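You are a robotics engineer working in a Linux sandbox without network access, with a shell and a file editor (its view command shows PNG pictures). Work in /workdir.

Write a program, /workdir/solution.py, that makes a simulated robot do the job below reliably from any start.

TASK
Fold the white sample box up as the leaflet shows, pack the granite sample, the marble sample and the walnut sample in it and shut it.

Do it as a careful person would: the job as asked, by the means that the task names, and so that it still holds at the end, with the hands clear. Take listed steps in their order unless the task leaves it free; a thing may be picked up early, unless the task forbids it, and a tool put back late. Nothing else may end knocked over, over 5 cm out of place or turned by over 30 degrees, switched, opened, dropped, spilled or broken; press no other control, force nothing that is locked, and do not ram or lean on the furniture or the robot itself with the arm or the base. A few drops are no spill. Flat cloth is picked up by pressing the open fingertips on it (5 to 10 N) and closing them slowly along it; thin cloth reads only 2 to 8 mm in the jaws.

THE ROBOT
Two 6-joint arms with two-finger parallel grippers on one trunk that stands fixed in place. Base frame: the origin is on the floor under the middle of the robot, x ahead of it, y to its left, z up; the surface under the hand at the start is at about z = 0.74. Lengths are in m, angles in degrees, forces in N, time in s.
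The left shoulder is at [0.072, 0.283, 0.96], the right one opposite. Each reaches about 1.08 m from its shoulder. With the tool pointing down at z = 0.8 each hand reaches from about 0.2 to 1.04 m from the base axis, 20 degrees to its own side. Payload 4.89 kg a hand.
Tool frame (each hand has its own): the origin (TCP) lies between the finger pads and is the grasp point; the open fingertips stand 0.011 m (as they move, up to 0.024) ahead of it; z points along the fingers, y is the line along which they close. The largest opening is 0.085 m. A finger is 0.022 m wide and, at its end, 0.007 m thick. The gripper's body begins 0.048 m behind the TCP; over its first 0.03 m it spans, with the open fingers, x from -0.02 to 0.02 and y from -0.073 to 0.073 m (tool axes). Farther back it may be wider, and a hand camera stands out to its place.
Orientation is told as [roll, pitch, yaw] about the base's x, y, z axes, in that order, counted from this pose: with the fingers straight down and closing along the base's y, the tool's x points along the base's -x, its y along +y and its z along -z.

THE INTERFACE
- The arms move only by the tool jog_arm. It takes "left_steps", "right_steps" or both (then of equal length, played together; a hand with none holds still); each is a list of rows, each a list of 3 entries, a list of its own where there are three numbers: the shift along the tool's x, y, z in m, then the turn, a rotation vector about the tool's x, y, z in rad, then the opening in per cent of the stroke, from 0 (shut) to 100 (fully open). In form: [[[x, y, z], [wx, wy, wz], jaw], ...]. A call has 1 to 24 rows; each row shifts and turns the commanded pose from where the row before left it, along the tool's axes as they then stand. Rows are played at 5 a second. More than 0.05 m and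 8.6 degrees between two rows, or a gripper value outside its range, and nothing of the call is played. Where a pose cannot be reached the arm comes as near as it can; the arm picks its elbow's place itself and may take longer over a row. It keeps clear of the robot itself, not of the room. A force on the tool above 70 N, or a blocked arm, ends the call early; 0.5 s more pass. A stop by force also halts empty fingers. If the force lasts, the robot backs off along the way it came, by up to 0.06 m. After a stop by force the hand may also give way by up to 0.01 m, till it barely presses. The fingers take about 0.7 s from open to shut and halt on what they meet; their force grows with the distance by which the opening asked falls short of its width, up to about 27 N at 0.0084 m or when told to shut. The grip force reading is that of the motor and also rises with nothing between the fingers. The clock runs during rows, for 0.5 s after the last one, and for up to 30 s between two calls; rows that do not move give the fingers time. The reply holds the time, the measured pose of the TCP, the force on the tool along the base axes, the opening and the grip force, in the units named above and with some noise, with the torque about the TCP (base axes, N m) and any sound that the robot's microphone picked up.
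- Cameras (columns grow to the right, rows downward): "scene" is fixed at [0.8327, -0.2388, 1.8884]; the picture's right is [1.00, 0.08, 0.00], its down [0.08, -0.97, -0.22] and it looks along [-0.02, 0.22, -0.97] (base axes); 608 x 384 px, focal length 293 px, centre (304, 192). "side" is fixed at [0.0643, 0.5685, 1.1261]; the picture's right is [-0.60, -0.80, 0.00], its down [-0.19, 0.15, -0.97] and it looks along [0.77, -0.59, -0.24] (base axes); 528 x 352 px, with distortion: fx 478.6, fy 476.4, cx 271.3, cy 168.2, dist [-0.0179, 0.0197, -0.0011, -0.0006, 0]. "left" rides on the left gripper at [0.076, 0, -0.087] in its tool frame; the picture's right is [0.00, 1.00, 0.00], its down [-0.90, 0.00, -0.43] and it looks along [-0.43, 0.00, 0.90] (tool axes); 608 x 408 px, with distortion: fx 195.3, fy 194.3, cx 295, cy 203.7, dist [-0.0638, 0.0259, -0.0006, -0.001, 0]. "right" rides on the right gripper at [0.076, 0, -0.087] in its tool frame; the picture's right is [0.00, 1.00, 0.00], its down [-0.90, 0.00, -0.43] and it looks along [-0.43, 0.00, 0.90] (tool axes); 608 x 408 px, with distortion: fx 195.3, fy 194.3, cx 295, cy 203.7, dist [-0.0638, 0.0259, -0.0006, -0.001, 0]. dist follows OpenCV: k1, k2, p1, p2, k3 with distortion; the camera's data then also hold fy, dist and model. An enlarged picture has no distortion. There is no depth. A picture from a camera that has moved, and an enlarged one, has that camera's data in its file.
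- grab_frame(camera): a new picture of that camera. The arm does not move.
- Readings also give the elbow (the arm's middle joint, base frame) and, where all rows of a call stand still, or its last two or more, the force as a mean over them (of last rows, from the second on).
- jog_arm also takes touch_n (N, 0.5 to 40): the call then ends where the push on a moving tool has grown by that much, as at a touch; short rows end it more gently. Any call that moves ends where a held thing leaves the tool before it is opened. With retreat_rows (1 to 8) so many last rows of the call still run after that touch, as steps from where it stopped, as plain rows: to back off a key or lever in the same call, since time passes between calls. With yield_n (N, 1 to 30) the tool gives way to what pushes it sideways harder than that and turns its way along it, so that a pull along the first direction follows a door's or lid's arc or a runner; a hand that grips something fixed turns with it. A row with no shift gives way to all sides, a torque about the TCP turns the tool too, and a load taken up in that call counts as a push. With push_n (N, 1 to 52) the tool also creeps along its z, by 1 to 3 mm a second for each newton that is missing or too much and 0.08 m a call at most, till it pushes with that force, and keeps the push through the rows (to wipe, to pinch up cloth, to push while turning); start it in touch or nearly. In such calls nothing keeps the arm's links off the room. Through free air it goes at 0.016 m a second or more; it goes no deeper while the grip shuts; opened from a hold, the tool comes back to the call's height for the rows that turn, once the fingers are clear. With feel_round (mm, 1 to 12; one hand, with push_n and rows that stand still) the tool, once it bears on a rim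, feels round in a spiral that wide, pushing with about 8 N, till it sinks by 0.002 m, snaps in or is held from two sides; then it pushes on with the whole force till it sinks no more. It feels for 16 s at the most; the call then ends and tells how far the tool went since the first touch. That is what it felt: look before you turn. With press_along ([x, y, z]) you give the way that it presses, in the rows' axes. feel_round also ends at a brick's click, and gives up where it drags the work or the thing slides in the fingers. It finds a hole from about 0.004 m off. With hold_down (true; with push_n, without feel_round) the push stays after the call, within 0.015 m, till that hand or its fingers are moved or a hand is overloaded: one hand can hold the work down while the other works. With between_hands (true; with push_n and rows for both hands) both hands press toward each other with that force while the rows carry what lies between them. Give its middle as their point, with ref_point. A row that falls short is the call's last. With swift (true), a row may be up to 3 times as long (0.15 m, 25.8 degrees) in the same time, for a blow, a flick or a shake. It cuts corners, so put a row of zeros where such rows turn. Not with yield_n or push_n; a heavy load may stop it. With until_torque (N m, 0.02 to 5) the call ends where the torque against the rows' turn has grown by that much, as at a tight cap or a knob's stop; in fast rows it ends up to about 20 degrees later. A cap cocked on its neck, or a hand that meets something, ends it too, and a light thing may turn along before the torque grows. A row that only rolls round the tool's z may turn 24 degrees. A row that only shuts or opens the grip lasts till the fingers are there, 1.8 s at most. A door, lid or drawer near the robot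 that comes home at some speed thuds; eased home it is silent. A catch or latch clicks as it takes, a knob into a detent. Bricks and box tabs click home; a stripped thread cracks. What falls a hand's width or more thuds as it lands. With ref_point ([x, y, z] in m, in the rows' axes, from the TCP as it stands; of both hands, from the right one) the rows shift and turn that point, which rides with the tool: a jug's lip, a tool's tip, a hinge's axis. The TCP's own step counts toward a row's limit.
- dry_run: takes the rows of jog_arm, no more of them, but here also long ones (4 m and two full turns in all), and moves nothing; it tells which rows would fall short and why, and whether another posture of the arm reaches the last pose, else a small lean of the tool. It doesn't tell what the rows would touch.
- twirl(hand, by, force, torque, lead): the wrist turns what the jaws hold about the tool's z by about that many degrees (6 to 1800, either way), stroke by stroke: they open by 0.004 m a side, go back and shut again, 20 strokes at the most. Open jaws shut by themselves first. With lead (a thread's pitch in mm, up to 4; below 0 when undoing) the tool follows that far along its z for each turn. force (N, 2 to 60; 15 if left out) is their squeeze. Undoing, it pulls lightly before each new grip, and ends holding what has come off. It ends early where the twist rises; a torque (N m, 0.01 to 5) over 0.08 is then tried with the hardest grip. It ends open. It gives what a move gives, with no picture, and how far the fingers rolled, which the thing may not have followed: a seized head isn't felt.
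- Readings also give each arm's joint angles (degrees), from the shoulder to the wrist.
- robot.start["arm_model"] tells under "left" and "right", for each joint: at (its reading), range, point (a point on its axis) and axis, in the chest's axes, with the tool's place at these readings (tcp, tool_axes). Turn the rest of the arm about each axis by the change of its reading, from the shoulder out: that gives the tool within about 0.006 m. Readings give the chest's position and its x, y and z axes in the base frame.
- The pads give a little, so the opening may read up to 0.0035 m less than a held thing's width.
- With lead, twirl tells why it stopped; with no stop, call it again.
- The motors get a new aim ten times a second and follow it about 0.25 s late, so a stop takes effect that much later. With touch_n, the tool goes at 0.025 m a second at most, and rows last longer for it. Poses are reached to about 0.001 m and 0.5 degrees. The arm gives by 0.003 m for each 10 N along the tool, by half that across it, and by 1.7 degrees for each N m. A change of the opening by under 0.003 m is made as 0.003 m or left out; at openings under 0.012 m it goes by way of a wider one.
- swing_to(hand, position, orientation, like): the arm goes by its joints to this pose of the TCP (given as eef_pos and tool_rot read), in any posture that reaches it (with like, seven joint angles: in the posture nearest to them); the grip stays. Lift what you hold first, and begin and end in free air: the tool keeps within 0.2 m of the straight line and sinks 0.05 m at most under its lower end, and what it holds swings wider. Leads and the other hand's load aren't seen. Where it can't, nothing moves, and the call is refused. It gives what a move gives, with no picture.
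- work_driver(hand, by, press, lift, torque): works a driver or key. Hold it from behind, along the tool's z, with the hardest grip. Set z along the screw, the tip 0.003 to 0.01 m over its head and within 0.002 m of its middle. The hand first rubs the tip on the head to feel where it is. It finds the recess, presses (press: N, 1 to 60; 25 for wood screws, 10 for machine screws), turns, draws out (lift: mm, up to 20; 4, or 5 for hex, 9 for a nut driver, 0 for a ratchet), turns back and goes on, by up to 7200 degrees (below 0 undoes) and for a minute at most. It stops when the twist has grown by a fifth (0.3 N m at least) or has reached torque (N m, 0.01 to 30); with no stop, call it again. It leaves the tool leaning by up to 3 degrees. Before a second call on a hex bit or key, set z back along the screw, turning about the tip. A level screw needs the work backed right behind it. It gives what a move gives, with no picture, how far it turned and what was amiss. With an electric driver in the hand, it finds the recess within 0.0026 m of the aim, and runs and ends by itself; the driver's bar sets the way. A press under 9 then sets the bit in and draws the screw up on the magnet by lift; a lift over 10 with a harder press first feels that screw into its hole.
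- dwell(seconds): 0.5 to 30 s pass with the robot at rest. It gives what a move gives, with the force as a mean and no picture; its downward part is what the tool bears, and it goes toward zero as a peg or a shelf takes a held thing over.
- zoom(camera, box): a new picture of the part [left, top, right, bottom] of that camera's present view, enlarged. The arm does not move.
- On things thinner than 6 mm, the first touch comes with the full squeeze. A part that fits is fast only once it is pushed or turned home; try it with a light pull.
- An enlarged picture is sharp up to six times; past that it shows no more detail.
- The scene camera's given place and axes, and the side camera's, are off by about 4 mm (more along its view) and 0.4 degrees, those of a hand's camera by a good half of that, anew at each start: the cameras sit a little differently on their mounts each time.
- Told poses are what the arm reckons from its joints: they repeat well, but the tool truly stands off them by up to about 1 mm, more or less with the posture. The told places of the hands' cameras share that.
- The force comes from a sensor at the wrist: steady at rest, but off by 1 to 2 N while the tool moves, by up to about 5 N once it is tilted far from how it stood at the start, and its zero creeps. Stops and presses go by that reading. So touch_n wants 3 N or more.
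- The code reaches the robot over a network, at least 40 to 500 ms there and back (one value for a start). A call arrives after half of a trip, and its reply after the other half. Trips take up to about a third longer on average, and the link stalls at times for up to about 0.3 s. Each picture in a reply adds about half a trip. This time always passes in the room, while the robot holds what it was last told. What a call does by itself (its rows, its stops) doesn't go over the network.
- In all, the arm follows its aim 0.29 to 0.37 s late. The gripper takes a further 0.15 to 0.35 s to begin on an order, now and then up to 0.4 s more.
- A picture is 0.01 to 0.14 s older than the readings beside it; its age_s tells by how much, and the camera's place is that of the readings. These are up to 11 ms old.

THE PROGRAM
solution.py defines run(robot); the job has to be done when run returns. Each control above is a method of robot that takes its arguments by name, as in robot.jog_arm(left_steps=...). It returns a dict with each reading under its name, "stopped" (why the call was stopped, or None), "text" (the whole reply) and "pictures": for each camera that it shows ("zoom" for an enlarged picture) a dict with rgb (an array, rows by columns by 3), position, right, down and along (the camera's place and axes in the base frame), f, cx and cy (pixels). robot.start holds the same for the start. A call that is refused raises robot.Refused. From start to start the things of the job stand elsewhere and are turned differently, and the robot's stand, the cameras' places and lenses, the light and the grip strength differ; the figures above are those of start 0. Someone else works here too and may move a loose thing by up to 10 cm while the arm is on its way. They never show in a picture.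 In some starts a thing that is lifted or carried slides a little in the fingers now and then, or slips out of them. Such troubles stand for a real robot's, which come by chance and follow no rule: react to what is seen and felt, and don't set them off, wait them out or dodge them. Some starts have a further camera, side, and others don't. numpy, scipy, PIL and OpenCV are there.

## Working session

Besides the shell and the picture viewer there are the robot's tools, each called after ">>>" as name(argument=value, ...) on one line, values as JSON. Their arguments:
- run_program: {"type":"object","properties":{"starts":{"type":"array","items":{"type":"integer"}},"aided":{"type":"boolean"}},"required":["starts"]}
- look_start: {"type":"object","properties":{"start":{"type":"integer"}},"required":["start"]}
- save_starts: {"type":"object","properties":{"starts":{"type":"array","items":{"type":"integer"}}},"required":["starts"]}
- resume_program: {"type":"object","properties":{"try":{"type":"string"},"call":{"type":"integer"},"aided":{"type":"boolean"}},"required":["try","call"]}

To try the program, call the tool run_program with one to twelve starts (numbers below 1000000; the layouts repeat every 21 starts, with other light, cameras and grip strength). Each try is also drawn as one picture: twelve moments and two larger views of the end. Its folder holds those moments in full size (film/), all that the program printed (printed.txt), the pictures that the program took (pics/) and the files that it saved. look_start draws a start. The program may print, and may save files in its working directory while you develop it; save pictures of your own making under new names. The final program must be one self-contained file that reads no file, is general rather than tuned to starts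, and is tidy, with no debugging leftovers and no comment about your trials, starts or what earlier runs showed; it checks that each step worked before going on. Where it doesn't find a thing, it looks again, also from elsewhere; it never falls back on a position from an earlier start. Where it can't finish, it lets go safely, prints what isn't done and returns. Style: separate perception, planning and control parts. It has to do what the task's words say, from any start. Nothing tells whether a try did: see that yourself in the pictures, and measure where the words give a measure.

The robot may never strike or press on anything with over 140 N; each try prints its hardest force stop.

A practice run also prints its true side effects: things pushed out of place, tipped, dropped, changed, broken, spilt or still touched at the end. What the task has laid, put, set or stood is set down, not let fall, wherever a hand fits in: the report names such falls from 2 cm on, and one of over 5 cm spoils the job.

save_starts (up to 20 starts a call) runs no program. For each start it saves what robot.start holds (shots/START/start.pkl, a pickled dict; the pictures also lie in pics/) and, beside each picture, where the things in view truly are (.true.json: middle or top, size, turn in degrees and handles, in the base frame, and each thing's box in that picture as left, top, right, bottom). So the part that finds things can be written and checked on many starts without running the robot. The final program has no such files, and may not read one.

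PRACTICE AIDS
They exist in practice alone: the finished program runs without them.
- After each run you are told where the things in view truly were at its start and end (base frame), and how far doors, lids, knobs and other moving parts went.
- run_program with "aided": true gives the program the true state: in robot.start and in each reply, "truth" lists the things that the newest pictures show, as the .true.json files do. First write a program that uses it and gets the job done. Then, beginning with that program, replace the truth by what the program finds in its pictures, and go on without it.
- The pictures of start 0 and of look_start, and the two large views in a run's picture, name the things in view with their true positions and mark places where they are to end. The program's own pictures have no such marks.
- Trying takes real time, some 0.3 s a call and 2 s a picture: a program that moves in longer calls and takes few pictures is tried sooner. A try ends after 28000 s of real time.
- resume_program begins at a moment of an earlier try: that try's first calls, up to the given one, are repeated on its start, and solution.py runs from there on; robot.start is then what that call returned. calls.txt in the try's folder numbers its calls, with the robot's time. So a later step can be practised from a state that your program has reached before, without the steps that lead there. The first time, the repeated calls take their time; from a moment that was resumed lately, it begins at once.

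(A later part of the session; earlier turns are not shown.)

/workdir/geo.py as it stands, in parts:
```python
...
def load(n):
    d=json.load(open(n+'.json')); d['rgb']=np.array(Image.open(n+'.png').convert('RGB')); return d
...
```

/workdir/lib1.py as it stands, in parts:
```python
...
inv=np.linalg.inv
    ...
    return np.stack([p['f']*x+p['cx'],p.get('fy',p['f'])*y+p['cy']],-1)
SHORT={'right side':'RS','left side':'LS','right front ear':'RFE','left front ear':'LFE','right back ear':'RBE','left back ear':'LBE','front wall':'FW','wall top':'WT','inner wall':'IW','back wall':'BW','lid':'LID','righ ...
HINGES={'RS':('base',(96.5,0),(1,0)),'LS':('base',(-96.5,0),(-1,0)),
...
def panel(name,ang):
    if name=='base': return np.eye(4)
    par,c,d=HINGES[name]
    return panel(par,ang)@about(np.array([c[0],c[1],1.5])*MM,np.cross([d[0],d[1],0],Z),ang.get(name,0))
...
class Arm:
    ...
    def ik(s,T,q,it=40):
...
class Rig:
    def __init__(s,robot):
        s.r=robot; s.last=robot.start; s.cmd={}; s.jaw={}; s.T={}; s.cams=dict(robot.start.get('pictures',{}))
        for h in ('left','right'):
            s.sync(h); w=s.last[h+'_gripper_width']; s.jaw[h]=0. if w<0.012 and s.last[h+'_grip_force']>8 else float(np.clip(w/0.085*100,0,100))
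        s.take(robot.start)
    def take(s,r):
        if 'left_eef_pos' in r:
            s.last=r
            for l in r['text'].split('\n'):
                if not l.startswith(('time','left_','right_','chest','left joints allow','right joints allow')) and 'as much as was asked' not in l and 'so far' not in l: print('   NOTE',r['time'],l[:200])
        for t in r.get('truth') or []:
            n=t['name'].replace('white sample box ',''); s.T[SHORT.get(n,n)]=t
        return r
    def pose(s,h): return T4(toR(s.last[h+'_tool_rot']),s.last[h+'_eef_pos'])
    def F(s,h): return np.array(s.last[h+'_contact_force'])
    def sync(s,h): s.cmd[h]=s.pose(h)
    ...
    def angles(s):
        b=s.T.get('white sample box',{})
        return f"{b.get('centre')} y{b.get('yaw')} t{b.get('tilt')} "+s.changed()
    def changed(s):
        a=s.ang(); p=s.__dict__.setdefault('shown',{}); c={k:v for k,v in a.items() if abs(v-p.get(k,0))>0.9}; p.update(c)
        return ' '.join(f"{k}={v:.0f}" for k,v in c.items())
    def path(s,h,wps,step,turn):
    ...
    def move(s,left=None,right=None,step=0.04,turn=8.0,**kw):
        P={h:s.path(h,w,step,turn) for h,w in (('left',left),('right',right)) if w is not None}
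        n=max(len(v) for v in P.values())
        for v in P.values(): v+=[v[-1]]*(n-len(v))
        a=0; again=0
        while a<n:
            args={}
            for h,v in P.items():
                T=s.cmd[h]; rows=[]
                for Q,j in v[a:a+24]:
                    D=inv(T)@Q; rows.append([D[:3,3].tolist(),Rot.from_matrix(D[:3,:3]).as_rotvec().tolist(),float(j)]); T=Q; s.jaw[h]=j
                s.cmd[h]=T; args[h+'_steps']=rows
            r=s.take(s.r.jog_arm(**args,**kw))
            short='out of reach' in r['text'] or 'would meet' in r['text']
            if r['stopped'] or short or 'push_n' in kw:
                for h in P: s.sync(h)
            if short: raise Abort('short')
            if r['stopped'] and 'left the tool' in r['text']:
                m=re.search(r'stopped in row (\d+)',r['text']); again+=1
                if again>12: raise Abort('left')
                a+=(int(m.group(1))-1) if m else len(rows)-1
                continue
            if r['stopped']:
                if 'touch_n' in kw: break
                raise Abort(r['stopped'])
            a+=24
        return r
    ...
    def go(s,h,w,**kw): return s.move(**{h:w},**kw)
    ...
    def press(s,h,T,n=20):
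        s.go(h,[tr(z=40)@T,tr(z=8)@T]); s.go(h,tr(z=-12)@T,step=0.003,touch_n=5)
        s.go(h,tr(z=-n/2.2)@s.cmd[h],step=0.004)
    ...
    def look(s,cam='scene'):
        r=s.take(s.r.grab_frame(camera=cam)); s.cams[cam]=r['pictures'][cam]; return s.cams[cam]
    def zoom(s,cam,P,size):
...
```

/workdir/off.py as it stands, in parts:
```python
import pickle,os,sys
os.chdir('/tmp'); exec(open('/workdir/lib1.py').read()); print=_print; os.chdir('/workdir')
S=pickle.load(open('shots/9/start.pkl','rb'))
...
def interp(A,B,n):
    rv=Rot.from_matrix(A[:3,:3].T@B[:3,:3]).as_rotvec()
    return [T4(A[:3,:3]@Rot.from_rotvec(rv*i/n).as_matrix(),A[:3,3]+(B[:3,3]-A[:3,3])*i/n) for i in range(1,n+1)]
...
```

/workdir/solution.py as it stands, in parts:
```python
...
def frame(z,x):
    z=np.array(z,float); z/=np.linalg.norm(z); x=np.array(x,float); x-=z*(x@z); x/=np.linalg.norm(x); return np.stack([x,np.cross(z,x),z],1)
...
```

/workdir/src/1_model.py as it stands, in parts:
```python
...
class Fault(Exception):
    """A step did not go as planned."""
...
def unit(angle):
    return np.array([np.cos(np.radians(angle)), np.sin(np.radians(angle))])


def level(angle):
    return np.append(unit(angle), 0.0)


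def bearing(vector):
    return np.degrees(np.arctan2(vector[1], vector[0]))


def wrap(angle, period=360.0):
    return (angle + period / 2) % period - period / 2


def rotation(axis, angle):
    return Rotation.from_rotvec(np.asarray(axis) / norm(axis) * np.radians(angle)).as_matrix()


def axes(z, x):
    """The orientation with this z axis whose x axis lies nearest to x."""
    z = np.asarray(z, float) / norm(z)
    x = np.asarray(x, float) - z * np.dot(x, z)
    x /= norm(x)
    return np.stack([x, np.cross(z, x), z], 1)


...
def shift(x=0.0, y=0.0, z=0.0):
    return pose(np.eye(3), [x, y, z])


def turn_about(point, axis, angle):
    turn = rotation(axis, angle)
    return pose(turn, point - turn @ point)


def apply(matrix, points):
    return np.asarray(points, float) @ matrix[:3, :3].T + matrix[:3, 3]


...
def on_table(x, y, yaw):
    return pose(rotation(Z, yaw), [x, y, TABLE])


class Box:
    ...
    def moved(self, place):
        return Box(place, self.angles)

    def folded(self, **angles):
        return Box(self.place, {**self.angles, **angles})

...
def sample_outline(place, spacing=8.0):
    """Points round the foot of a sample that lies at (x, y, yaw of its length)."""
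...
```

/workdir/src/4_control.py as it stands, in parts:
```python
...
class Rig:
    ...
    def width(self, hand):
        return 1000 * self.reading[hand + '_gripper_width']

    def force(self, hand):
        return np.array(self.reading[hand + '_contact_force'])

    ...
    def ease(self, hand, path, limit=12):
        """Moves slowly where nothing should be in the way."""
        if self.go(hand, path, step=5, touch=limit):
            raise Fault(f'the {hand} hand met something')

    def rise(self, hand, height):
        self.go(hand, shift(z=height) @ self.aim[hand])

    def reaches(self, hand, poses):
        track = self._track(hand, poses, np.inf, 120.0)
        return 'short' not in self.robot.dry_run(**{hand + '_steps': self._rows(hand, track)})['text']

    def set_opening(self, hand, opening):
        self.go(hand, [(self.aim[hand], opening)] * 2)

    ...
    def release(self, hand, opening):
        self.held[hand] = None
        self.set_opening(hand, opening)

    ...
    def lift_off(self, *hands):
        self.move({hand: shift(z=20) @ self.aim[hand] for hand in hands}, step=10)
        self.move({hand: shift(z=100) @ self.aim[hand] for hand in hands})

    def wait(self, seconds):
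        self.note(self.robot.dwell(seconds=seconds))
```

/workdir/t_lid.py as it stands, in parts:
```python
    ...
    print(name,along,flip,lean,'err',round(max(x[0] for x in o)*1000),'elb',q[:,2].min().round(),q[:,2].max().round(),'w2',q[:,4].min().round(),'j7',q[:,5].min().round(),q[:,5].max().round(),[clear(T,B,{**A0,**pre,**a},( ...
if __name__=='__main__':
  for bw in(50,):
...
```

```bash
cd /workdir/src; cat > 3_planning.py <<'EOF'
# ======================================================================================
# Planning
# ======================================================================================

PARK = {'left': pose(axes(-Z, -X), [420, 680, 1050]), 'right': pose(axes(-Z, -X), [500, -550, 1050])}
LEFT_ARM_BASE = np.array([60.0, 420.0])
FINGER_HALF = 11.0
# Places in the box for the samples: u, v and the way their length points in the box frame.
PLACES = ((-34, -30, 90), (34, -30, 90), (0, 50, 0))


def fingertips_at(point, orientation, opening=0.0):
    """The tool pose with the middle between the fingertips at a point; they swing on 57 mm links."""
    ahead = np.sqrt(57.0 ** 2 - (opening / 2 - 5.56) ** 2) - 32.4
    return pose(orientation, point - orientation @ Z * ahead)


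def leaning(heading, lean, camera_ahead=False):
    """Fingers pointing down and toward a heading, closing across it."""
    along = level(heading) * unit(lean)[1] - Z * unit(lean)[0]
    return axes(along, level(heading) * (1 if camera_ahead else -1))


def pressing(point, heading, lean=35.0):
    """Shut fingertips that bear on a point of a level surface."""
    return fingertips_at(point + Z * FINGER_HALF * unit(lean)[1], leaning(heading, lean, True))


def holding_down(hand, point):
    return pressing(point, 90 if hand == 'right' else -90)


def viewing(target, heading, lean, distance):
    """A tool pose from which the hand's camera sees a point clear of the fingers."""
    camera = target - distance * leaning(heading, lean + 6)[:, 2]
    orientation = leaning(heading, lean)
    return pose(orientation, camera - orientation @ [76, 0, -87])


def pinching(box, name, along=0.0, gap=24.0, lean=0.0, flip=1):
    """Fingers on the two faces of a panel, their tips a gap short of its crease."""
    _, point, way = CREASES[name]
    out = np.append(way, 0.0)
    crease = np.abs(np.cross(out, Z))
    tip = np.append(point, CARD / 2) + out * gap + crease * along
    return box.panel(name) @ fingertips_at(tip, axes(-out, flip * crease) @ rotation(Y, lean))


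def ear_pinch(box, name, angle, camera, height=0.0):
    """Fingers that reach down on to an ear of a raised side wall."""
    side, point, way = CREASES[name]
    sign = np.sign(point[0])
    out = np.array([-sign * unit(angle)[1], way[1] * unit(angle)[0], 0.0])
    root = apply(inv(box.pose) @ box.panel(side), [sign * (HALF_U + 28), point[1], CARD / 2])
    root[2] = 22 + height
    return box.pose @ fingertips_at(root + 38 * out, axes(-Z, camera * out))


def rolling(box, u, front, bend, tilt, opening=None, reach=30.0, offset=(0, 0)):
    """The left hand's pose and opening while it raises the front wall and rolls it over.

    The outer finger bears on the inner wall, which is bent by bend from the front wall.
    Without a given opening, the other finger stands at the front wall's inside.
    """
    slope = front + bend
    rim = np.array([0, CARD / 2]) + WALL * unit(front) + RIM * unit(front + bend / 2)
    face, down, across = unit(slope - 90), -unit(90 - tilt), unit(180 - tilt)
    if slope < 90 - tilt:
        contact = rim + INNER * unit(slope) + CARD / 2 * face + 11 * down - 6 * across
    else:
        contact = rim + reach * unit(slope) + CARD / 2 * face - (6 * across if face @ across < 0 else 0)
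    if opening is None:
        opening = (CARD / 2 - contact[0]) / unit(tilt)[0]
    middle = contact - opening / 2 * across + offset
    tip = np.array([u, -HALF_V - middle[0], middle[1]])
    return box.pose @ fingertips_at(tip, axes([0, -down[0], down[1]], X), opening), opening


def rocking(box, u, tilt, height):
    """Fingers shut on the doubled front wall, rocked about their tips."""
    tip = np.array([u, -EAR_V, height])
    return box.pose @ fingertips_at(tip, axes([0, unit(tilt)[1], -unit(tilt)[0]], X))


def lid_push(box, back, slope, u=None, off=0.0):
    """A fingertip on the lid's outside: it comes in from the side and stands up as the lid goes over."""
    upright = np.interp(slope, [70, 170], [0, 70])
    trail = np.interp(slope, [35, 75, 110, 170], [0, 30, 35, 0])
    along = [unit(upright)[0] * unit(trail)[0], -unit(trail)[1], unit(upright)[1] * unit(trail)[0]]
    orientation = axes(along, Y) @ rotation(Z, -np.interp(upright, [20, 70], [0, 80]))
    depth = 4.3 * abs(orientation[2, 1]) + FINGER_HALF * abs(orientation[2, 0]) + off
    if u is None:
        u = np.interp(slope, [120, 165], [-70, 0])
    tip = np.array([u, HALF_V + WALL + 160, -depth])
    return box.folded(back=back, lid=slope - back).panel('lid') @ fingertips_at(tip, orientation)


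def straddling(box, slope, opening, tilt):
    """One fingertip on the nearly shut lid, the other reaching over its edge to the flap."""
    contact = np.array([HALF_V, CARD / 2 + WALL]) + (LID - 33) * unit(slope) + CARD / 2 * unit(slope - 90)
    across = unit(slope + tilt)
    tip = np.append(-30, contact + opening / 2 * across)
    return box.pose @ fingertips_at(tip, axes([0, -across[1], across[0]], X), opening), opening


def clearance(outline, points):
    """How far the nearest of some points lies outside a polygon."""
    outline = cv2.convexHull(np.float32(outline))
    return min((-cv2.pointPolygonTest(outline, (float(x), float(y)), True) for x, y in points), default=np.inf)


def footprint(box):
    return np.vstack([apply(box.panel(name), np.c_[corners, np.zeros(len(corners))])[:, :2]
                      for name, corners in OUTLINES.items()])


def route_blank(box, goal, samples, edge):
    """Places through which to slide the blank, clear of the samples and safely on the table."""
    obstacles = np.vstack([np.empty((0, 2))] + [sample_outline(place, 15) for place in samples])
    outline = np.c_[apply(inv(box.pose), np.pad(footprint(box), ((0, 0), (0, 1))))[:, :2]]
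    start = box.place.copy()
    start[2] = goal[2] + wrap(start[2] - goal[2])
    far = footprint(box)[:, 0].max()

    def cost(route):
        worst = 0.0
        for place in route[1::2]:
            there = on_table(*place)
            corners = apply(there, np.pad(outline, ((0, 0), (0, 1))))[:, :2]
            worst += max(0, 20 - clearance(corners, obstacles)) ** 2
            worst += max(0, corners[:, 0].max() - max(far, 900)) ** 2
            worst += max(0, 45 - edge.distance(apply(there, [0, 85, 0]))) ** 2
        return worst + 0.1 * len(route)

    def between(a, b):
        count = int(max(norm((b - a)[:2]) / 8, abs(b[2] - a[2]) / 1.5)) + 2
        return list(np.linspace(a, b, count)[1:])

    vias = [start + [dx, dy, 0] for dx in (0, -30) for dy in (-25, -50, -90, -130)]
    return min([between(start, goal)] + [between(start, via) + between(via, goal) for via in vias], key=cost)


def sample_grip(place, heading, lean=15.0):
    """Fingers across the middle of a sample that lies on the table."""
    return fingertips_at(np.array([place[0], place[1], TABLE + 6]), leaning(heading, lean), SAMPLE[1])


def outward(place):
    """The heading along a sample that points away from the left arm's base."""
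    radial = bearing(place[:2] - LEFT_ARM_BASE)
    return radial + wrap(place[2] - radial, 180)


def grip_opening(place, obstacles):
    """The opening with which the fingers fit down beside a sample; None where they do not."""
    near = (obstacles - place[:2]) @ rotation(Z, place[2])[:2, :2]
    room = np.abs(near[np.abs(near[:, 0]) < FINGER_HALF + 12, 1]).min(initial=np.inf)
    opening = min(70.0, 2 * (room - 11))
    return opening if opening >= SAMPLE[1] + 8 else None


def slides(place, obstacles, edge):
    """Shifts that bring a sample nearer to the left arm or into the open, shortest first."""
    inward = bearing(LEFT_ARM_BASE - place[:2])
    start = min(12.0, clearance(sample_outline(place), obstacles) - 2)
    for length in (40, 70, 100, 130, 160, 200, 250):
        for aside in (0, -20, 20, -40, 40, -60, 60, -90, 90):
            goal = place + length * level(inward + aside)
            swept = np.vstack([sample_outline(place), sample_outline(goal)])
            if (clearance(swept, obstacles) >= start and clearance(sample_outline(goal), obstacles) > 25
                    and edge.distance(goal) > 70 and norm(goal[:2] - LEFT_ARM_BASE) < 890):
                yield goal - place


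EOF
cat > 5_job.py <<'EOF'
# ======================================================================================
# The job
# ======================================================================================

CARD_GRIP = (1.0, 6.0)
SIDES = ('side_r', 'side_l')
FRONT_EARS, BACK_EARS = ('ear_fr', 'ear_fl'), ('ear_br', 'ear_bl')
FRONT = ('front', 'rim', 'inner')
TUCKS = ('wing_l', 'wing_r', 'flap')
RAISED = 72.0  # a crease that rests at this angle or more counts as folded
CREEP = 10.0  # seconds for which an overbent crease is held, so that it takes a set
VIEWS = {'right': (50, 22, 340), 'left': (-55, 32, 380)}


class Job:
    def __init__(self, robot):
        self.rig, self.eyes = Rig(robot), Eyes(robot)
        self.box = self.edge = None
        self.samples, self.packed = {}, []

    # ---- looking

    def look(self, poses, points=None):
        self.rig.move({hand: [(there, STROKE)] + [there] * 2 for hand, there in poses.items()})
        return [self.eyes.view(hand, self.rig.pose(hand), points) for hand in poses]

    def park(self, *hands):
        self.rig.move({hand: PARK[hand] for hand in hands or HANDS})

    def survey(self):
        """Finds the table's edge, the blank and the samples, and calibrates the hands' cameras."""
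        self.rig.move({hand: shift(z=max(0, 1050 - self.rig.aim[hand][2, 3])) @ self.rig.aim[hand] for hand in HANDS})
        views = self.look({'right': viewing(np.array([780, -300, TABLE]), 0, 8, 440),
                           'left': viewing(np.array([850, 130, TABLE]), 0, 14, 440)})
        self.edge = self.eyes.table_edge(views)
        self.box = self.eyes.find_blank(views)
        self.samples = self.eyes.find_samples(views, self.box, self.edge)

    def measure(self, *free, middle=(0, 0, 0)):
        """Updates the box's place and the named creases from a picture of each hand."""
        target = self.box.point(*middle)
        views = self.look({hand: viewing(target, *VIEWS[hand]) for hand in HANDS}, self.eyes.extent(self.box, middle))
        self.box = self.eyes.fit_box(views, self.box, free)
        return self.box

    def unfolded(self, names):
        return [name for name in names if self.box.angles[name] < RAISED]

    # ---- folding

    def bring_to_edge(self):
        """Slides the blank till its near side wall overhangs the table's edge."""
        rig, goal = self.rig, self.edge.place(65, -270, 180)
        for _ in range(4):
            box = self.measure(middle=(0, 60, 0))
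            error = box.place - goal
            if abs(error[0]) < 6 and abs(error[1]) < 25 and abs(wrap(error[2])) < 3:
                return
            route = route_blank(box, goal, self.samples.values(), self.edge)
            spots = {'left': box.point(-30, -70, CARD), 'right': box.point(-30, 230, CARD)}
            self.park()
            for hand in HANDS:
                rig.press(hand, holding_down(hand, spots[hand]), 10)
            slid = [on_table(*place) @ inv(box.pose) for place in route]
            rig.move({hand: [pose(np.eye(3), apply(s, spots[hand]) - spots[hand]) @ rig.aim[hand] for s in slid]
                      for hand in HANDS})
            self.box = box.moved(goal)
            rig.lift_off(*HANDS)
        raise Fault('the blank does not slide to the edge')

    def raise_sides(self):
        """The left hand creases the near wall and tips the box up by it; the right hand takes the far wall."""
        rig = self.rig
        self.bring_to_edge()
        box, top, tip = self.box, 148, 65
        self.park()

        def near(angle, gap=27):
            return pinching(box.folded(side_r=angle), 'side_r', -30, gap, 40)

        def far(angle, tipped, gap=27):
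            return self.edge.tipped(tipped) @ pinching(box.folded(side_l=angle), 'side_l', 50, gap, 0, -1)

        rest = box.angles['side_r']
        rig.go('left', [(near(90, 200), 55), shift(-30) @ near((90 + rest) / 2, 130), near(rest, 70)])
        rig.ease('left', near(rest))
        rig.grasp('left', *CARD_GRIP)
        rig.go('left', [near(angle) for angle in np.linspace(rest, top, 24)[1:]])
        self.box = box.folded(side_r=85)
        rig.wait(CREEP + 2)
        rig.go('left', [near(angle) for angle in np.linspace(top, 86, 10)])
        tipping = [self.edge.tipped(angle) @ near(86) for angle in np.linspace(0, tip, 12)]
        rig.go('left', tipping)
        rest = box.angles['side_l']
        try:
            rig.go('right', [(far(rest, tip, 110), STROKE), far(rest, tip, 80)])
            rig.ease('right', far(rest, tip))
            rig.grasp('right', *CARD_GRIP)
        except Fault:
            self.back_off('right')
            if rig.held['left']:
                rig.go('left', tipping[::-1])
            raise
        rig.release('left', 34)
        rig.go('left', [self.edge.tipped(tip) @ near(86, 90), shift(z=150) @ self.edge.tipped(tip) @ near(86, 120)])
        rig.go('right', [far(rest + (75 - rest) * part, tip * (1 - part)) for part in np.linspace(0, 1, 14)[1:]])
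        rig.go('right', [far(angle, 0) for angle in np.linspace(75, top, 14)[1:]])
        self.box = box.folded(side_r=85, side_l=87, **dict.fromkeys(FRONT_EARS + BACK_EARS, -9))
        rig.wait(CREEP + 2)
        rig.go('right', [far(angle, 0) for angle in np.linspace(top, 88, 10)])
        rig.release('right', 30)
        rig.rise('right', 150)
        self.measure(*SIDES, *FRONT_EARS, *BACK_EARS)
        if self.unfolded(SIDES):
            raise Fault('a side wall does not stand')

    def fold_ears(self, names, hand, holder, spot):
        rig = self.rig
        self.park()
        rig.press(holder, holding_down(holder, self.box.point(*spot, CARD)), 20)
        for name in self.unfolded(names):
            box, camera = self.box, -1 if name.endswith('r') else 1
            rest = box.angles[name]
            rig.go(hand, [(ear_pinch(box, name, rest, camera, 70), 38), ear_pinch(box, name, rest, camera, 35)])
            rig.ease(hand, ear_pinch(box, name, rest, camera))
            rig.grasp(hand, *CARD_GRIP)
            rig.go(hand, [ear_pinch(box, name, angle, camera) for angle in np.linspace(rest, 145, 22)[1:]])
            self.box = box.folded(**{name: 85})
            rig.wait(CREEP)
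            rig.go(hand, [ear_pinch(box, name, angle, camera) for angle in np.linspace(145, 85, 9)[1:]])
            rig.release(hand, 25)
            rig.go(hand, ear_pinch(box, name, 85, camera, 70))
        rig.rise(hand, 60)
        rig.lift_off(holder)
        self.measure(*names)
        if self.unfolded(names):
            raise Fault('an ear does not stay in')

    def fold_front_ears(self):
        self.fold_ears(FRONT_EARS, 'left', 'right', (-10, 30))

    def fold_back_ears(self):
        self.fold_ears(BACK_EARS, 'right', 'left', (0, -20))

    def roll_front_wall(self):
        """Hooks the overhanging corner, raises the wall, rolls it over the ears and clicks its tabs home."""
        rig, box, u = self.rig, self.box, 40
        self.park()
        rig.press('right', holding_down('right', box.point(-10, 30, CARD)), 20)
        rig.go('left', [rolling(box, 84, 0, 0, 50, 0, offset=(25, 80)), rolling(box, 84, 0, 0, 50, 0, offset=(18, 25))])
        rig.ease('left', [rolling(box, 84, 0, 0, 50, 0, offset=(14, -6)), rolling(box, 84, 0, 0, 50, 0, offset=(0, -6))])
        rig.go('left', [rolling(box, 84 - 0.9 * max(0, a - 15), a, min(a, 12), 50, 0) for a in range(0, 66, 5)])
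        rig.go('left', [rolling(box, u, 68, 12, 48, 20), rolling(box, u, 72, 12, 47, 45)]
               + [rolling(box, u, front, 12, 45, 45) for front in (76, 80, 85, 90)])
        rig.go('left', [rolling(box, u, 90, bend, np.interp(bend, [45, 90], [45, 28]), 45) for bend in range(20, 91, 7)])
        rig.go('left', [rolling(box, u, 90, bend, np.interp(bend, [90, 135], [28, 12]),
                                reach=np.interp(bend, [110, 150], [30, 36])) for bend in range(98, 156, 8)])
        self.box = box.folded(front=90, rim=82, inner=97, side_r=90, side_l=90, ear_fr=90, ear_fl=90)
        clicks = rig.clicks
        for height in (14, 10, 18, 10, 14, 10):
            for tilt, lift in ((12, 1), (6, 1), (-4, 0), (-12, -2), (0, -2)):
                rig.go('left', [(rocking(box, u, tilt, height + lift), 0)] * 2)
            if rig.clicks > clicks:
                break
        rig.release('left', 22)
        rig.go('left', rocking(box, u, 0, 70))
        rig.rise('left', 60)
        rig.lift_off('right')
        self.measure(*FRONT)
        if rig.clicks == clicks:
            raise Fault('the tabs did not click home')

    def turn_lid_to_robot(self):
        """Swings the tray round by its front wall, so that the lid overhangs the table's edge."""
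        rig, box, goal = self.rig, self.box, self.edge.place(130, -180, 90)
        start = np.append(box.place[:2], goal[2] + wrap(box.place[2] - goal[2]))
        grip = fingertips_at(np.array([0, -EAR_V, 22]), axes(-Z, X))
        self.park()
        rig.go('right', [(shift(z=70) @ box.pose @ grip, 38), shift(z=35) @ box.pose @ grip])
        rig.ease('right', box.pose @ grip)
        rig.grasp('right', 5, 15)
        rig.go('right', [on_table(*place) @ grip for place in np.linspace(start, goal, 22)[1:]])
        self.box = box.moved(goal)
        rig.release('right', 25)
        rig.rise('right', 100)
        self.measure('back', middle=(0, 100, 0))

    def crease_tuck(self, name, hand, top, lean, flip, lid_angles=None):
        """Overbends a wing or the flap, so that it rests at about a right angle."""
        rig, box = self.rig, self.box
        rest = box.angles[name]

        def grip(angle, gap=24):
            part = min(1.0, (angle - rest) / (100 - rest)) if lid_angles else 0
            lid = {key: box.angles[key] + (value - box.angles[key]) * part for key, value in (lid_angles or {}).items()}
            return pinching(box.folded(**lid, **{name: angle}), name, 0, gap, lean, flip)

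        rig.go(hand, [(shift(z=60) @ grip(rest, 100), 68), grip(rest, 70)])
        rig.ease(hand, grip(rest))
        rig.grasp(hand, *CARD_GRIP)
        rig.go(hand, [grip(angle) for angle in np.linspace(rest, top, 24)[1:]])
        self.box = box.folded(**{name: 88})
        rig.wait(CREEP)
        rig.go(hand, [grip(angle) for angle in np.linspace(top, 90, 9)[1:]])
        rig.release(hand, 34)
        rig.go(hand, grip(90, 90))
        rig.rise(hand, 80)

    def raise_back_wall(self):
        """Lifts the lid by a wing till the back wall stands, and lets it sink again."""
        rig, box = self.rig, self.box
        rest = box.angles['back']

        def grip(angle, gap=24):
            return pinching(box.folded(back=angle), 'wing_l', 0, gap, -20)

        self.park()
        rig.press('left', holding_down('left', box.point(-10, -20, CARD)), 20)
        rig.go('right', [(grip(rest + 40, 100), 60), grip(rest, 70)])
        rig.ease('right', grip(rest))
        rig.grasp('right', *CARD_GRIP)
        rig.go('right', [grip(angle) for angle in np.linspace(rest, 92, 20)[1:]])
        self.box = box.folded(back=36)
        rig.wait(CREEP)
        rig.go('right', [grip(angle) for angle in np.linspace(92, 42, 10)[1:]])
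        rig.release('right', 42)
        rig.go('right', grip(42, 90))
        rig.rise('right', 100)
        rig.lift_off('left')
        self.measure_lid()

    def measure_lid(self):
        return self.measure('back', 'lid', *TUCKS, middle=(0, 130, 40))

    def fold_tucks(self):
        rig = self.rig
        for name in self.unfolded(TUCKS):
            self.park()
            if name == 'flap':
                self.crease_tuck(name, 'right', 155, 0, 1, {'back': 30, 'lid': 3})
            else:
                rig.press('left', holding_down('left', self.box.point(30, -55, CARD)), 20)
                self.crease_tuck(name, 'right', 152, -20, 1)
                self.park('right')
                rig.lift_off('left')
            self.measure_lid()
        if self.unfolded(TUCKS):
            raise Fault('a wing or the flap does not stay up')

    # ---- packing

    def obstacles(self, name):
        others = [sample_outline(place) for other, place in self.samples.items() if other != name]
        tray = [self.box.point(u, v)[:2] for u in np.linspace(-100, 100, 11) for v in np.linspace(-104, 104, 11)]
        return np.vstack(others + [tray])

    def locate(self, name):
        views = self.look({'left': viewing(np.array([850, 130, TABLE]), -15, 14, 440)})
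        self.samples = self.eyes.find_samples(views, self.box, self.edge)
        if name not in self.samples:
            raise Fault(f'the {name} sample is not in sight')
        return self.samples[name]

    def slide_sample(self, name):
        rig, place = self.rig, self.samples[name]
        way = next(slides(place, self.obstacles(name), self.edge), None)
        if way is None:
            raise Fault(f'there is no room to draw the {name} sample nearer')
        heading = bearing(place[:2] - LEFT_ARM_BASE) - 20
        rig.press('left', pressing(np.append(place[:2], TABLE + SAMPLE[2]), heading, 40), 8)
        rig.go('left', shift(*way[:2]) @ rig.aim['left'], step=8)
        rig.lift_off('left')

    def pack(self, name):
        rig = self.rig
        self.park('right')
        for _ in range(4):
            place = self.locate(name)
            grip = sample_grip(place, outward(place))
            if grip_opening(place, self.obstacles(name)) and rig.reaches('left', [shift(z=70) @ grip, grip]):
                break
            self.slide_sample(name)
        for _ in range(4):
            views = self.look({'left': sample_grip(place, outward(place)) @ shift(z=-100)})
            seen, place = place, self.eyes.fit_sample(views, name, place)
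            if norm((place - seen)[:2]) < 10:
                break
        self.samples[name] = place
        opening = grip_opening(place, self.obstacles(name))
        if not opening:
            raise Fault(f'there is no room for the fingers beside the {name} sample')
        grip = sample_grip(place, outward(place))
        u, v, turn = PLACES[len(self.packed)]
        goal = np.append(self.box.point(u, v)[:2], self.box.place[2] + turn)
        put = shift(z=CARD) @ sample_grip(goal, outward(goal))
        rig.go('left', [(grip @ shift(z=-60), opening), grip @ shift(z=-30)], step=20)
        rig.ease('left', grip)
        rig.grasp('left', 40, 48)
        rig.go('left', [shift(z=60) @ grip, shift(z=57) @ put], step=25)
        rig.go('left', shift(z=-1) @ put, step=5, touch=6)
        rig.release('left', 56)
        rig.rise('left', 90)
        self.packed.append(name)

    # ---- shutting

    def shut(self):
        """Swings the lid over with a fingertip, draws the flap in behind the front wall and presses it home."""
        rig, box = self.rig, self.measure_lid()
        back, start = box.angles['back'], box.angles['back'] + box.angles['lid']
        self.park()
        rig.go('right', [(shift(z=60) @ lid_push(box, back, start, -150, 15), 0), lid_push(box, back, start, -140, 18)])
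        rig.go('right', lid_push(box, back, start, -70, 18), step=20)
        rig.go('right', [lid_push(box, np.interp(slope, [start, 80, 140], [back, 65, 90]), slope)
                         for slope in np.linspace(start, 145, 34)[1:]])
        self.box = box.folded(back=89, lid=91)
        rig.go('right', [straddling(box, 155, 0, 0)] + [straddling(box, 160, opening, 0) for opening in (0, 12, 24, 36, 46)])
        rig.go('right', [straddling(box, 162, 46, tilt) for tilt in (8, 16, 24, 28)])
        rig.go('right', [straddling(box, 163, *grip) for grip in ((40, 30), (35, 33), (31, 36), (31, 36))])
        rig.ease('right', [straddling(box, slope, 31, 36 - 0.7 * (slope - 163)) for slope in (165, 167, 169, 171, 172)])
        rig.go('right', [straddling(box, 172, 42, tilt) for tilt in (25, 16, 8, 0, -6)]
               + [straddling(box, 173, opening, -6) for opening in (30, 15, 0, 0)])
        rig.ease('right', [straddling(box, slope, 0, 0) for slope in (175, 178, 181)])
        rig.wait(3)
        rig.lift_off('right')
        self.measure('back', 'lid')
        if self.box.angles['back'] + self.box.angles['lid'] < 176:
            raise Fault('the lid does not stay shut')

    # ---- the whole

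    def back_off(self, hand):
        rig = self.rig
        if rig.held[hand] or rig.width(hand) > 1:
            rig.release(hand, min(STROKE, rig.width(hand) + 20))
        rig.go(hand, rig.aim[hand] @ shift(z=-60), step=15)
        rig.rise(hand, max(0, 1000 - rig.aim[hand][2, 3]))

    def steps(self):
        return ([('find the things', self.survey), ('raise the side walls', self.raise_sides),
                 ('fold the front ears in', self.fold_front_ears), ('roll the front wall over', self.roll_front_wall),
                 ('fold the back ears in', self.fold_back_ears), ('turn the box', self.turn_lid_to_robot),
                 ('raise the back wall', self.raise_back_wall), ('fold the wings and the flap', self.fold_tucks)]
                + [(f'pack the {name} sample', lambda name=name: self.pack(name)) for name in SAMPLES]
                + [('shut the box', self.shut)])

    def run(self):
        for what, step in self.steps():
            step()
        self.park()


def run(robot):
    Job(robot).run()
EOF
cat > 2_perception.py <<'EOF'
OUTLINES = {n: np.array([[a, c], [b, c], [b, d], [a, d]], float) for n, (a, b, c, d) in {
 'floor':(-96.5,96.5,-101.6,101.6),'side_r':(96.5,139.6,-99,99),'side_l':(-139.6,-96.5,-99,99),'ear_fr':(100,138,-154,-98),'ear_fl':(-138,-100,-154,-98),'ear_br':(100,138,98,148.5),'ear_bl':(-138,-100,98,148.5),'front':(-98,98,-144.6,-101.6),'rim':(-96,96,-151.4,-144.6),'inner':(-94,94,-192.5,-151.4),'back':(-97,97,101.6,144.7),'lid':(-92,92,144.7,337.7),'wing_r':(92,127.5,155,325),'wing_l':(-127.5,-92,155,325),'flap':(-85,85,337.7,372)}.items()}


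class Edge:
    """The table's near edge: x where it crosses y = 0, and the heading that leads on to the table."""

    def __init__(self, x, heading):
        self.x, self.heading = x, heading

    def distance(self, point):
        return (point[:2] - [self.x, 0]) @ unit(self.heading)

    def place(self, inside, y, yaw):
        x = self.x + (inside - y * unit(self.heading)[1]) / unit(self.heading)[0]
        return np.array([x, y, yaw + self.heading])

    def tipped(self, angle):
        """The motion of a thing that is tipped over the edge."""
        return turn_about(np.array([self.x, 0, TABLE]), level(self.heading + 90), -angle)


class View:
    def __init__(self, picture, hand):
        self.hand, self.rgb = hand, picture['rgb']
        self.camera = pose(np.stack([picture['right'], picture['down'], picture['along']], 1), 1000 * np.array(picture['position']))
        self.focal = np.array([picture['f'], picture.get('fy', picture['f'])])
        self.centre = np.array([picture['cx'], picture['cy']])
        self.distortion = picture.get('dist')

    def project(self, points, camera=None):
        seen = apply(inv(self.camera if camera is None else camera), points)
        x, y = np.moveaxis(seen[..., :2] / np.maximum(seen[..., 2:], 1), -1, 0)
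        if self.distortion is not None:
            k1, k2, p1, p2, k3 = self.distortion
            r = x * x + y * y
            scale = 1 + r * (k1 + r * (k2 + r * k3))
            x, y = x * scale + 2 * p1 * x * y + p2 * (r + 2 * x * x), y * scale + p1 * (r + 2 * y * y) + 2 * p2 * x * y
        return np.stack([x, y], -1) * self.focal + self.centre


class Eyes:
    def __init__(self, robot):
        self.robot = robot

    def view(self, hand, tool, points=None):
        return View(self.robot.grab_frame(camera=hand)['pictures'][hand], hand)

    def extent(self, box, middle):
        return None


EOF
cat > dev_log.py <<'EOF'


# ================= dev only
import pickle, traceback, time as _time
np.set_printoptions(precision=1, suppress=True, linewidth=200)
_LOG = open('log.txt', 'w'); _print = print
def print(*a, **k):
    _print(*a, **k, file=_LOG); _LOG.flush()
_NAMES = {'right side':'side_r','left side':'side_l','right front ear':'ear_fr','left front ear':'ear_fl','right back ear':'ear_br','left back ear':'ear_bl','front wall':'front','wall top':'rim','inner wall':'inner','back wall':'back','lid':'lid','right lid wing':'wing_r','left lid wing':'wing_l','lid flap':'flap'}
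class Spy:
    def __init__(s, robot):
        s.r = robot; s.start = robot.start; s.Refused = robot.Refused; s.T = {}; s.n = 0; s.t = 0; s.pics = []; s.take(robot.start); s.shown = {}; s.stamp = {}
    def take(s, r):
        s.t = r.get('time', s.t)
        for t in r.get('truth') or []:
            n = t['name'].replace('white sample box ', ''); s.T[_NAMES.get(n, n)] = dict(t, t=s.t)
        if 'left_eef_pos' in r and r.get('text'):
            for l in r['text'].split('\n'):
                if not l.startswith(('time','left_','right_','chest','left joints allow','right joints allow','taken')) and 'as much as was asked' not in l and 'so far' not in l and 'left the tool' not in l and 'push on the tool had grown' not in l and 'touch' not in l: print('   NOTE', s.n, s.t, l[:170])
        return r
    def __getattr__(s, k):
        def f(**kw):
            r = getattr(s.r, k)(**kw); s.n += 1; s.take(r)
            if k in ('grab_frame', 'zoom') and kw['camera'] in HANDS:
                p = dict(r['pictures']['zoom' if k == 'zoom' else kw['camera']]); p['png'] = cv2.imencode('.png', p.pop('rgb'))[1]; p['hand'] = kw['camera']; s.pics.append(p)
            if k == 'dry_run' and 'short' in r['text']: print('   DRY', r['text'][:150])
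            return r
        return f
    def box(s, guess=None):
        b = s.T.get('white sample box')
        if b is None: return None
        c = 1000 * np.array(b['centre']); yaw = b['yaw']; num = den = 0
        a = {k: s.T[k]['now'] for k in CREASES if k in s.T and s.T[k]['t'] > s.t - 3}
        for k in ('front', 'back', 'side_r', 'side_l'):
            if k in a and 'pivot' in s.T[k]:
                d = 1000 * np.array(s.T[k]['pivot']) - c; num += wrap(bearing(d) - bearing(CREASES[k][2]) - yaw); den += 1
        return Box([c[0], c[1], (yaw + num / (den + 1)) % 360], {**(guess.angles if guess else {}), **a})
    def samples(s):
        return {n: np.array([*(1000 * np.array(s.T[n + ' sample']['centre'][:2])), s.T[n + ' sample']['yaw'] + 90]) for n in SAMPLES if n + ' sample' in s.T}
    def changed(s, b):
        c = {k: v for k, v in b.angles.items() if abs(v - s.shown.get(k, 0)) > 1.5}; s.shown.update(c)
        return ' '.join(f'{k}={v:.0f}' for k, v in c.items())
    def dump(s, kind, **kw):
        with open('data.pkl', 'ab') as f: pickle.dump(dict(kind=kind, n=s.n, pics=s.pics, truth=s.T, t=s.t, **kw), f)
        s.pics = []
def _logged(job, spy):
    steps = job.steps()
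    def wrapstep(what, step):
        def f():
            print(f'== {what} call {spy.n} t={spy.t}'); return step()
        return what, f
    job.steps = lambda: [wrapstep(*s) for s in steps[FIRST:LAST]]
FIRST, LAST = 0, 99
EOF
cat > dev_truth.py <<'EOF'
class TruthEyes(Eyes):
    def table_edge(s, views): return Edge(600., 0.)
    def find_blank(s, views):
        b = s.robot.box(); print('blank', b.place); s.robot.dump('survey', box=(b.place, b.angles), samples=s.robot.samples()); return b
    def find_samples(s, views, box, edge):
        S = {n: p for n, p in s.robot.samples().items() if np.abs(apply(inv(box.pose), [p[0], p[1], 750])[:2]).max() > 100}
        print('samples', S)
        if s.robot.pics: s.robot.dump('samples', box=(box.place, box.angles), samples=s.robot.samples())
        return S
    def fit_sample(s, views, name, place):
        p = s.robot.samples()[name]; print('sample', name, p); s.robot.dump('sample', name=name, guess=place, samples=s.robot.samples()); return p
    def fit_box(s, views, guess, free):
        b = s.robot.box(guess); print(f'  box {s.robot.n} t={s.robot.t}', b.place, 'tilt', s.robot.T['white sample box']['tilt'], s.robot.changed(b))
        s.robot.dump('box', guess=(guess.place, guess.angles), free=free, box=(b.place, b.angles), samples=s.robot.samples()); return b
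def run(robot):
    spy = Spy(robot); job = Job(spy); job.eyes = TruthEyes(spy); _logged(job, spy)
    try:
        if FIRST:
            job.edge = Edge(600., 0.); spy.grab_frame(camera='scene'); job.box = spy.box(); job.samples = job.eyes.find_samples([], job.box, None)
            job.packed = [n for n in SAMPLES if n not in job.samples]
        job.run()
    except Fault as e:
        print('FAULT', e, spy.n, spy.t, [l.strip() for l in traceback.format_exc().split('\n') if ', in ' in l][2:5])
        for h in HANDS: print(h, job.rig.pose(h)[:3, 3], job.rig.force(h), job.rig.width(h))
        spy.grab_frame(camera='scene'); b = spy.box(); print(b.place, spy.T['white sample box']['tilt'], spy.changed(b), spy.samples())
EOF
cd ..; cat > mk.sh <<'EOF'
#!/bin/bash
# mk.sh [truth|spy|final] [FIRST LAST]
cd /workdir/src; cat [1-5]_*.py > ../solution.py
case ${1:-final} in truth) cat dev_log.py dev_truth.py >> ../solution.py;; spy) cat dev_log.py dev_spy.py >> ../solution.py;; esac
[ -n "$2" ] && echo "FIRST, LAST = $2, ${3:-99}" >> ../solution.py
python3 -m py_compile ../solution.py
EOF
cat > fake.py <<'EOF'
import sys,os,pickle,json,glob
os.chdir('/tmp'); L={}; exec(open('/workdir/lib1.py').read(),L)
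exec(''.join(open(f).read() for f in sorted(glob.glob('/workdir/src/[1-5]_*.py'))))
np.set_printoptions(precision=0,suppress=True,linewidth=200)
class Fake:
    Refused=KeyError
    def __init__(s,n):
        s.start=pickle.load(open(f'/workdir/shots/{n}/start.pkl','rb')); s.arm={h:L['Arm'](s.start,h) for h in HANDS}; s.q={h:s.arm[h].q0.copy() for h in HANDS}
        s.T={h:L['T4'](L['toR'](s.start[h+'_tool_rot']),s.start[h+'_eef_pos']) for h in HANDS}; s.w={h:.085 for h in HANDS}; s.t=0; s.calls=0; s.bad=set(); s.touch=False; s.ext={}
    def where(s):
        f=sys._getframe(); o=[]
        while f:
            if isinstance(f.f_locals.get('self'),Job): o.append(f'{f.f_code.co_name}:{f.f_lineno}')
            f=f.f_back
        return o[:2]
    def play(s,kw,dry=False):
        bad=False
        for h in HANDS:
            T,q=s.T[h],s.q[h]
            for r in kw.get(h+'_steps',[]):
                if not dry: assert norm(r[0])<=.0501 and norm(r[1])<=np.radians(8.6),r
                for k in range(n:=8 if dry else 1):
                    Q=T@L['T4'](Rotation.from_rotvec(np.array(r[1])*(k+1)/n).as_matrix(),np.array(r[0])*(k+1)/n); q1,e=s.arm[h].ik(Q,q); jump=np.abs(q1-q).max(); q=q1
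                    if e>0.001 or (jump>30 and not dry) or q[2]<8:
                        bad=True
                        if not dry and (k_:=(h,str(s.where()))) not in s.bad: s.bad.add(k_); print('  BAD',k_,round(e*1000),q,Q[:3,3]*1000)
                T=Q
                if not dry: s.w[h]=r[2]*.00085; s.t+=.2
            if not dry: s.T[h],s.q[h]=T,q
        return bad
    def reply(s,stopped=None):
        r=dict(text='',stopped=stopped,time=s.t)
        for h in HANDS: r.update({h+'_eef_pos':s.T[h][:3,3],h+'_tool_rot':L['toRPY'](s.T[h][:3,:3]),h+'_gripper_width':s.w[h],h+'_contact_force':[0,0,5]})
        return r
    def jog_arm(s,**kw):
        s.play(kw); s.t+=.7; s.calls+=1; r=s.reply('touch' if kw.get('touch_n')==5 else None)
        if kw.get('touch_n')==5:
            for h in HANDS:
                if h+'_steps' in kw: s.T[h][2,3]+=.008
            r=s.reply('touch')
        r['text']='heard: click'; return r
    def dry_run(s,**kw): return dict(text='short' if s.play(kw,True) else '')
    def dwell(s,seconds): s.t+=seconds; return s.reply()
class FakeEyes(Eyes):
    def __init__(s,n):
        s.T={}
        for f in glob.glob(f'/workdir/shots/{n}/pics/*.true.json'): s.T.update({t['name']:t for t in json.load(open(f))['things']})
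        s.S={n:np.array([*(1000*np.array(s.T[n+' sample']['centre'][:2])),s.T[n+' sample']['yaw']+90]) for n in SAMPLES}; s.n=0
    def view(s,*a): s.n+=1
    def extent(s,*a): pass
    def table_edge(s,v): return Edge(600.,0.)
    def find_blank(s,v): b=s.T['white sample box']; return Box([1000*b['centre'][0],1000*b['centre'][1],b['yaw']%360])
    def find_samples(s,*a): return {n:p for n,p in s.S.items() if n not in s.job.packed}
    def fit_sample(s,v,n,p): return s.S[n]
    def fit_box(s,v,g,f): return g
def grasp(s,h,a,b): s.set_opening(h,0)
Rig.grasp=grasp
_slide=Job.slide_sample
def slide(s,name):
    w=next(slides(s.samples[name],s.obstacles(name),s.edge),None); print('  slide',name,s.samples[name],w); _slide(s,name); s.eyes.S[name]=s.eyes.S[name]+w
Job.slide_sample=slide
_route=route_blank
def route_blank(box,goal,S,edge):
    r=_route(box,goal,S,edge); ob=np.vstack([sample_outline(p) for p in S]); print('  route',len(r),'clear',round(clearance(footprint(box),ob)),round(min(clearance(footprint(box.moved(p)),ob) for p in r))); return r
if __name__=='__main__':
    for n in map(int,sys.argv[2:]):
        r=Fake(n); j=Job.__new__(Job); _E=Eyes; Eyes=lambda r:FakeEyes(n); j.__init__(r); Eyes=_E; j.eyes.job=j; print('start',n)
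        st=j.steps(); 
        if sys.argv[1]=='ends':
            def jump():
                j.bring_to_edge(); j.box=Box([730,-180,90],dict.fromkeys(CREASES,88)).folded(back=30,lid=3)
            st=[st[0],('x',jump)]+st[8:11]; j.steps=lambda:st
        try: j.run()
        except Fault as e: print('  FAULT',e)
        print('  t',round(r.t),'calls',r.calls,'pics',j.eyes.n)
EOF
chmod +x mk.sh; time python3 fake.py all 9
```

```text
start 9
  route 17 clear 59 66
  BAD ('left', "['fold_ears:630', 'fold_front_ears:643']") 0 [34. 82.  6. 88. 90. 89.] [ 741. -203.  786.]
  slide walnut [931.  78. 243.] [-65.  26.   0.]
  t 783 calls 221 pics 35
real	0m2.039s
user	0m2.020s
sys	0m0.087s
```

```bash
cd /workdir; python3 - <<'EOF'
p='src/3_planning.py'; s=open(p).read()
s=s.replace('''def route_blank(''','''def folding_place(samples, edge):
    """Where the blank is folded: at the table's edge, as near to the left arm as the samples allow."""
    points = np.vstack([[[0, 0]]] + [sample_outline(place) for place in samples])
    nearest = min(point[1] for point in points if edge.distance(point) < 225)
    return edge.place(65, np.clip(nearest - 215, -272, -250), 180)


def route_blank(''')
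open(p,'w').write(s)
p='src/5_job.py'; s=open(p).read()
s=s.replace("self.edge.place(65, -270, 180)","folding_place(self.samples.values(), self.edge)").replace("abs(error[1]) < 25","abs(error[1]) < 10")
open(p,'w').write(s)
EOF
python3 fake.py all 9; python3 fake.py ends $(seq 0 19) | tr '\n' ' ' | sed 's/start/\nstart/g' | sed 's/  */ /g'
```

```text
start 9
  route 16 clear 59 65
  slide walnut [931.  78. 243.] [-65.  26.   0.]
  t 781 calls 221 pics 35

start 0 route 21 clear 65 69 t 135 calls 46 pics 12 
start 1 route 20 clear 42 48 slide walnut [992. 34. -14.] [-120. 50. 0.] t 152 calls 53 pics 13 
start 2 route 20 clear 43 50 slide walnut [985. 42. 220.] [-120. 49. 0.] t 154 calls 53 pics 13 
start 3 route 19 clear 48 50 t 132 calls 46 pics 12 
start 4 route 21 clear 32 31 BAD ('left', "['bring_to_edge:573', 'run:859']") 47 [ 20. 85. 2. 97. 57. 115.] [ 868. -164. 869.] t 135 calls 46 pics 12 
start 5 route 21 clear 92 95 slide walnut [1019. 129. -38.] [-124. 38. 0.] t 154 calls 53 pics 13 
start 6 route 34 clear 30 35 t 140 calls 46 pics 12 
start 7 route 23 clear 26 30 slide marble [1000. 19. 145.] [-90. 178. 0.] t 157 calls 54 pics 13 
start 8 route 18 clear 53 53 slide walnut [997. 64. 260.] [-122. 46. 0.] t 155 calls 54 pics 13 
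start 9 route 16 clear 59 65 slide walnut [931. 78. 243.] [-65. 26. 0.] t 151 calls 53 pics 13 
start 10 route 38 clear -13 -7 t 140 calls 46 pics 12 
start 11 route 16 clear 9 15 t 130 calls 45 pics 12 
start 12 route 11 clear 29 31 slide marble [953. -18. 177.] [-129. 14. 0.] t 148 calls 53 pics 13 
start 13 route 19 clear 47 53 BAD ('left', "['bring_to_edge:573', 'run:859']") 20 [ 22. 92. 2. 91. 58. 116.] [ 867. -187. 869.] BAD ('left', "['bring_to_edge:575', 'run:859']") 28 [ 22. 92. 2. 106. 58. 116.] [ 858. -186. 767.] slide marble [1035. -47. -86.] None FAULT there is no room to draw the marble sample nearer t 85 calls 27 pics 9 
start 14 route 16 clear 23 22 t 133 calls 46 pics 12 
start 15 route 21 clear 39 44 slide walnut [1014. 125. 212.] [-124. 38. 0.] t 155 calls 52 pics 13 
start 16 route 17 clear 102 104 t 134 calls 46 pics 12 
start 17 route 12 clear 38 42 t 131 calls 46 pics 12 
start 18 route 17 clear 87 89 t 131 calls 46 pics 12 
start 19 route 24 clear 10 16 BAD ('left', "['look:534', 'pack:794']") 9 [ 17. 80. 2. 83. 105. 84.] [913. 90. 864.] slide walnut [1047. 215. -27.] [-127. 26. 0.] t 155 calls 52 pics 13 
```

```bash
cd /workdir; python3 - <<'EOF'
p='src/3_planning.py'; s=open(p).read()
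s=s.replace('''    for length in (40, 70, 100, 130, 160, 200, 250):
        for aside in (0, -20, 20, -40, 40, -60, 60, -90, 90):''','''    for length in range(40, 320, 30):
        for aside in sorted(range(-90, 91, 10), key=abs):''')
s=s.replace("norm(goal[:2] - LEFT_ARM_BASE) < 890):","norm(goal[:2] - 70 * unit(outward(goal)) - LEFT_ARM_BASE) < 865):")
open(p,'w').write(s)
p='src/5_job.py'; s=open(p).read()
s=s.replace("'left': box.point(-30, -70, CARD), 'right': box.point(-30, 230, CARD)}","'left': box.point(0, -125, CARD), 'right': box.point(-30, 230, CARD)}")
s=s.replace('''            for hand in HANDS:
                rig.press(hand, holding_down(hand, spots[hand]), 10)''','''            for hand, heading in (('left', -60), ('right', 75)):
                rig.press(hand, pressing(spots[hand], heading), 10)''')
s=s.replace("[shift(z=70) @ grip, grip]","[grip @ shift(z=-100), shift(z=70) @ grip, grip]")
open(p,'w').write(s)
EOF
python3 fake.py ends $(seq 0 19) | tr '\n' ' ' | sed 's/start/\nstart/g' | sed 's/  */ /g' | grep "BAD\|FAULT\|start 13"; ./mk.sh truth
```

```text
start 13 route 19 clear 47 53 slide marble [1035. -47. -86.] [-141. 206. 0.] BAD ('left', "['slide_sample:780', 'pack:792']") 0 [ 12. 81. 7. 119. 68. 137.] [1001. -18. 906.] BAD ('left', "['slide_sample:781', 'pack:792']") 205 [ 13. 86. 13. 134. 70. 154.] [1020. -29. 784.] t 158 calls 54 pics 13 
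```

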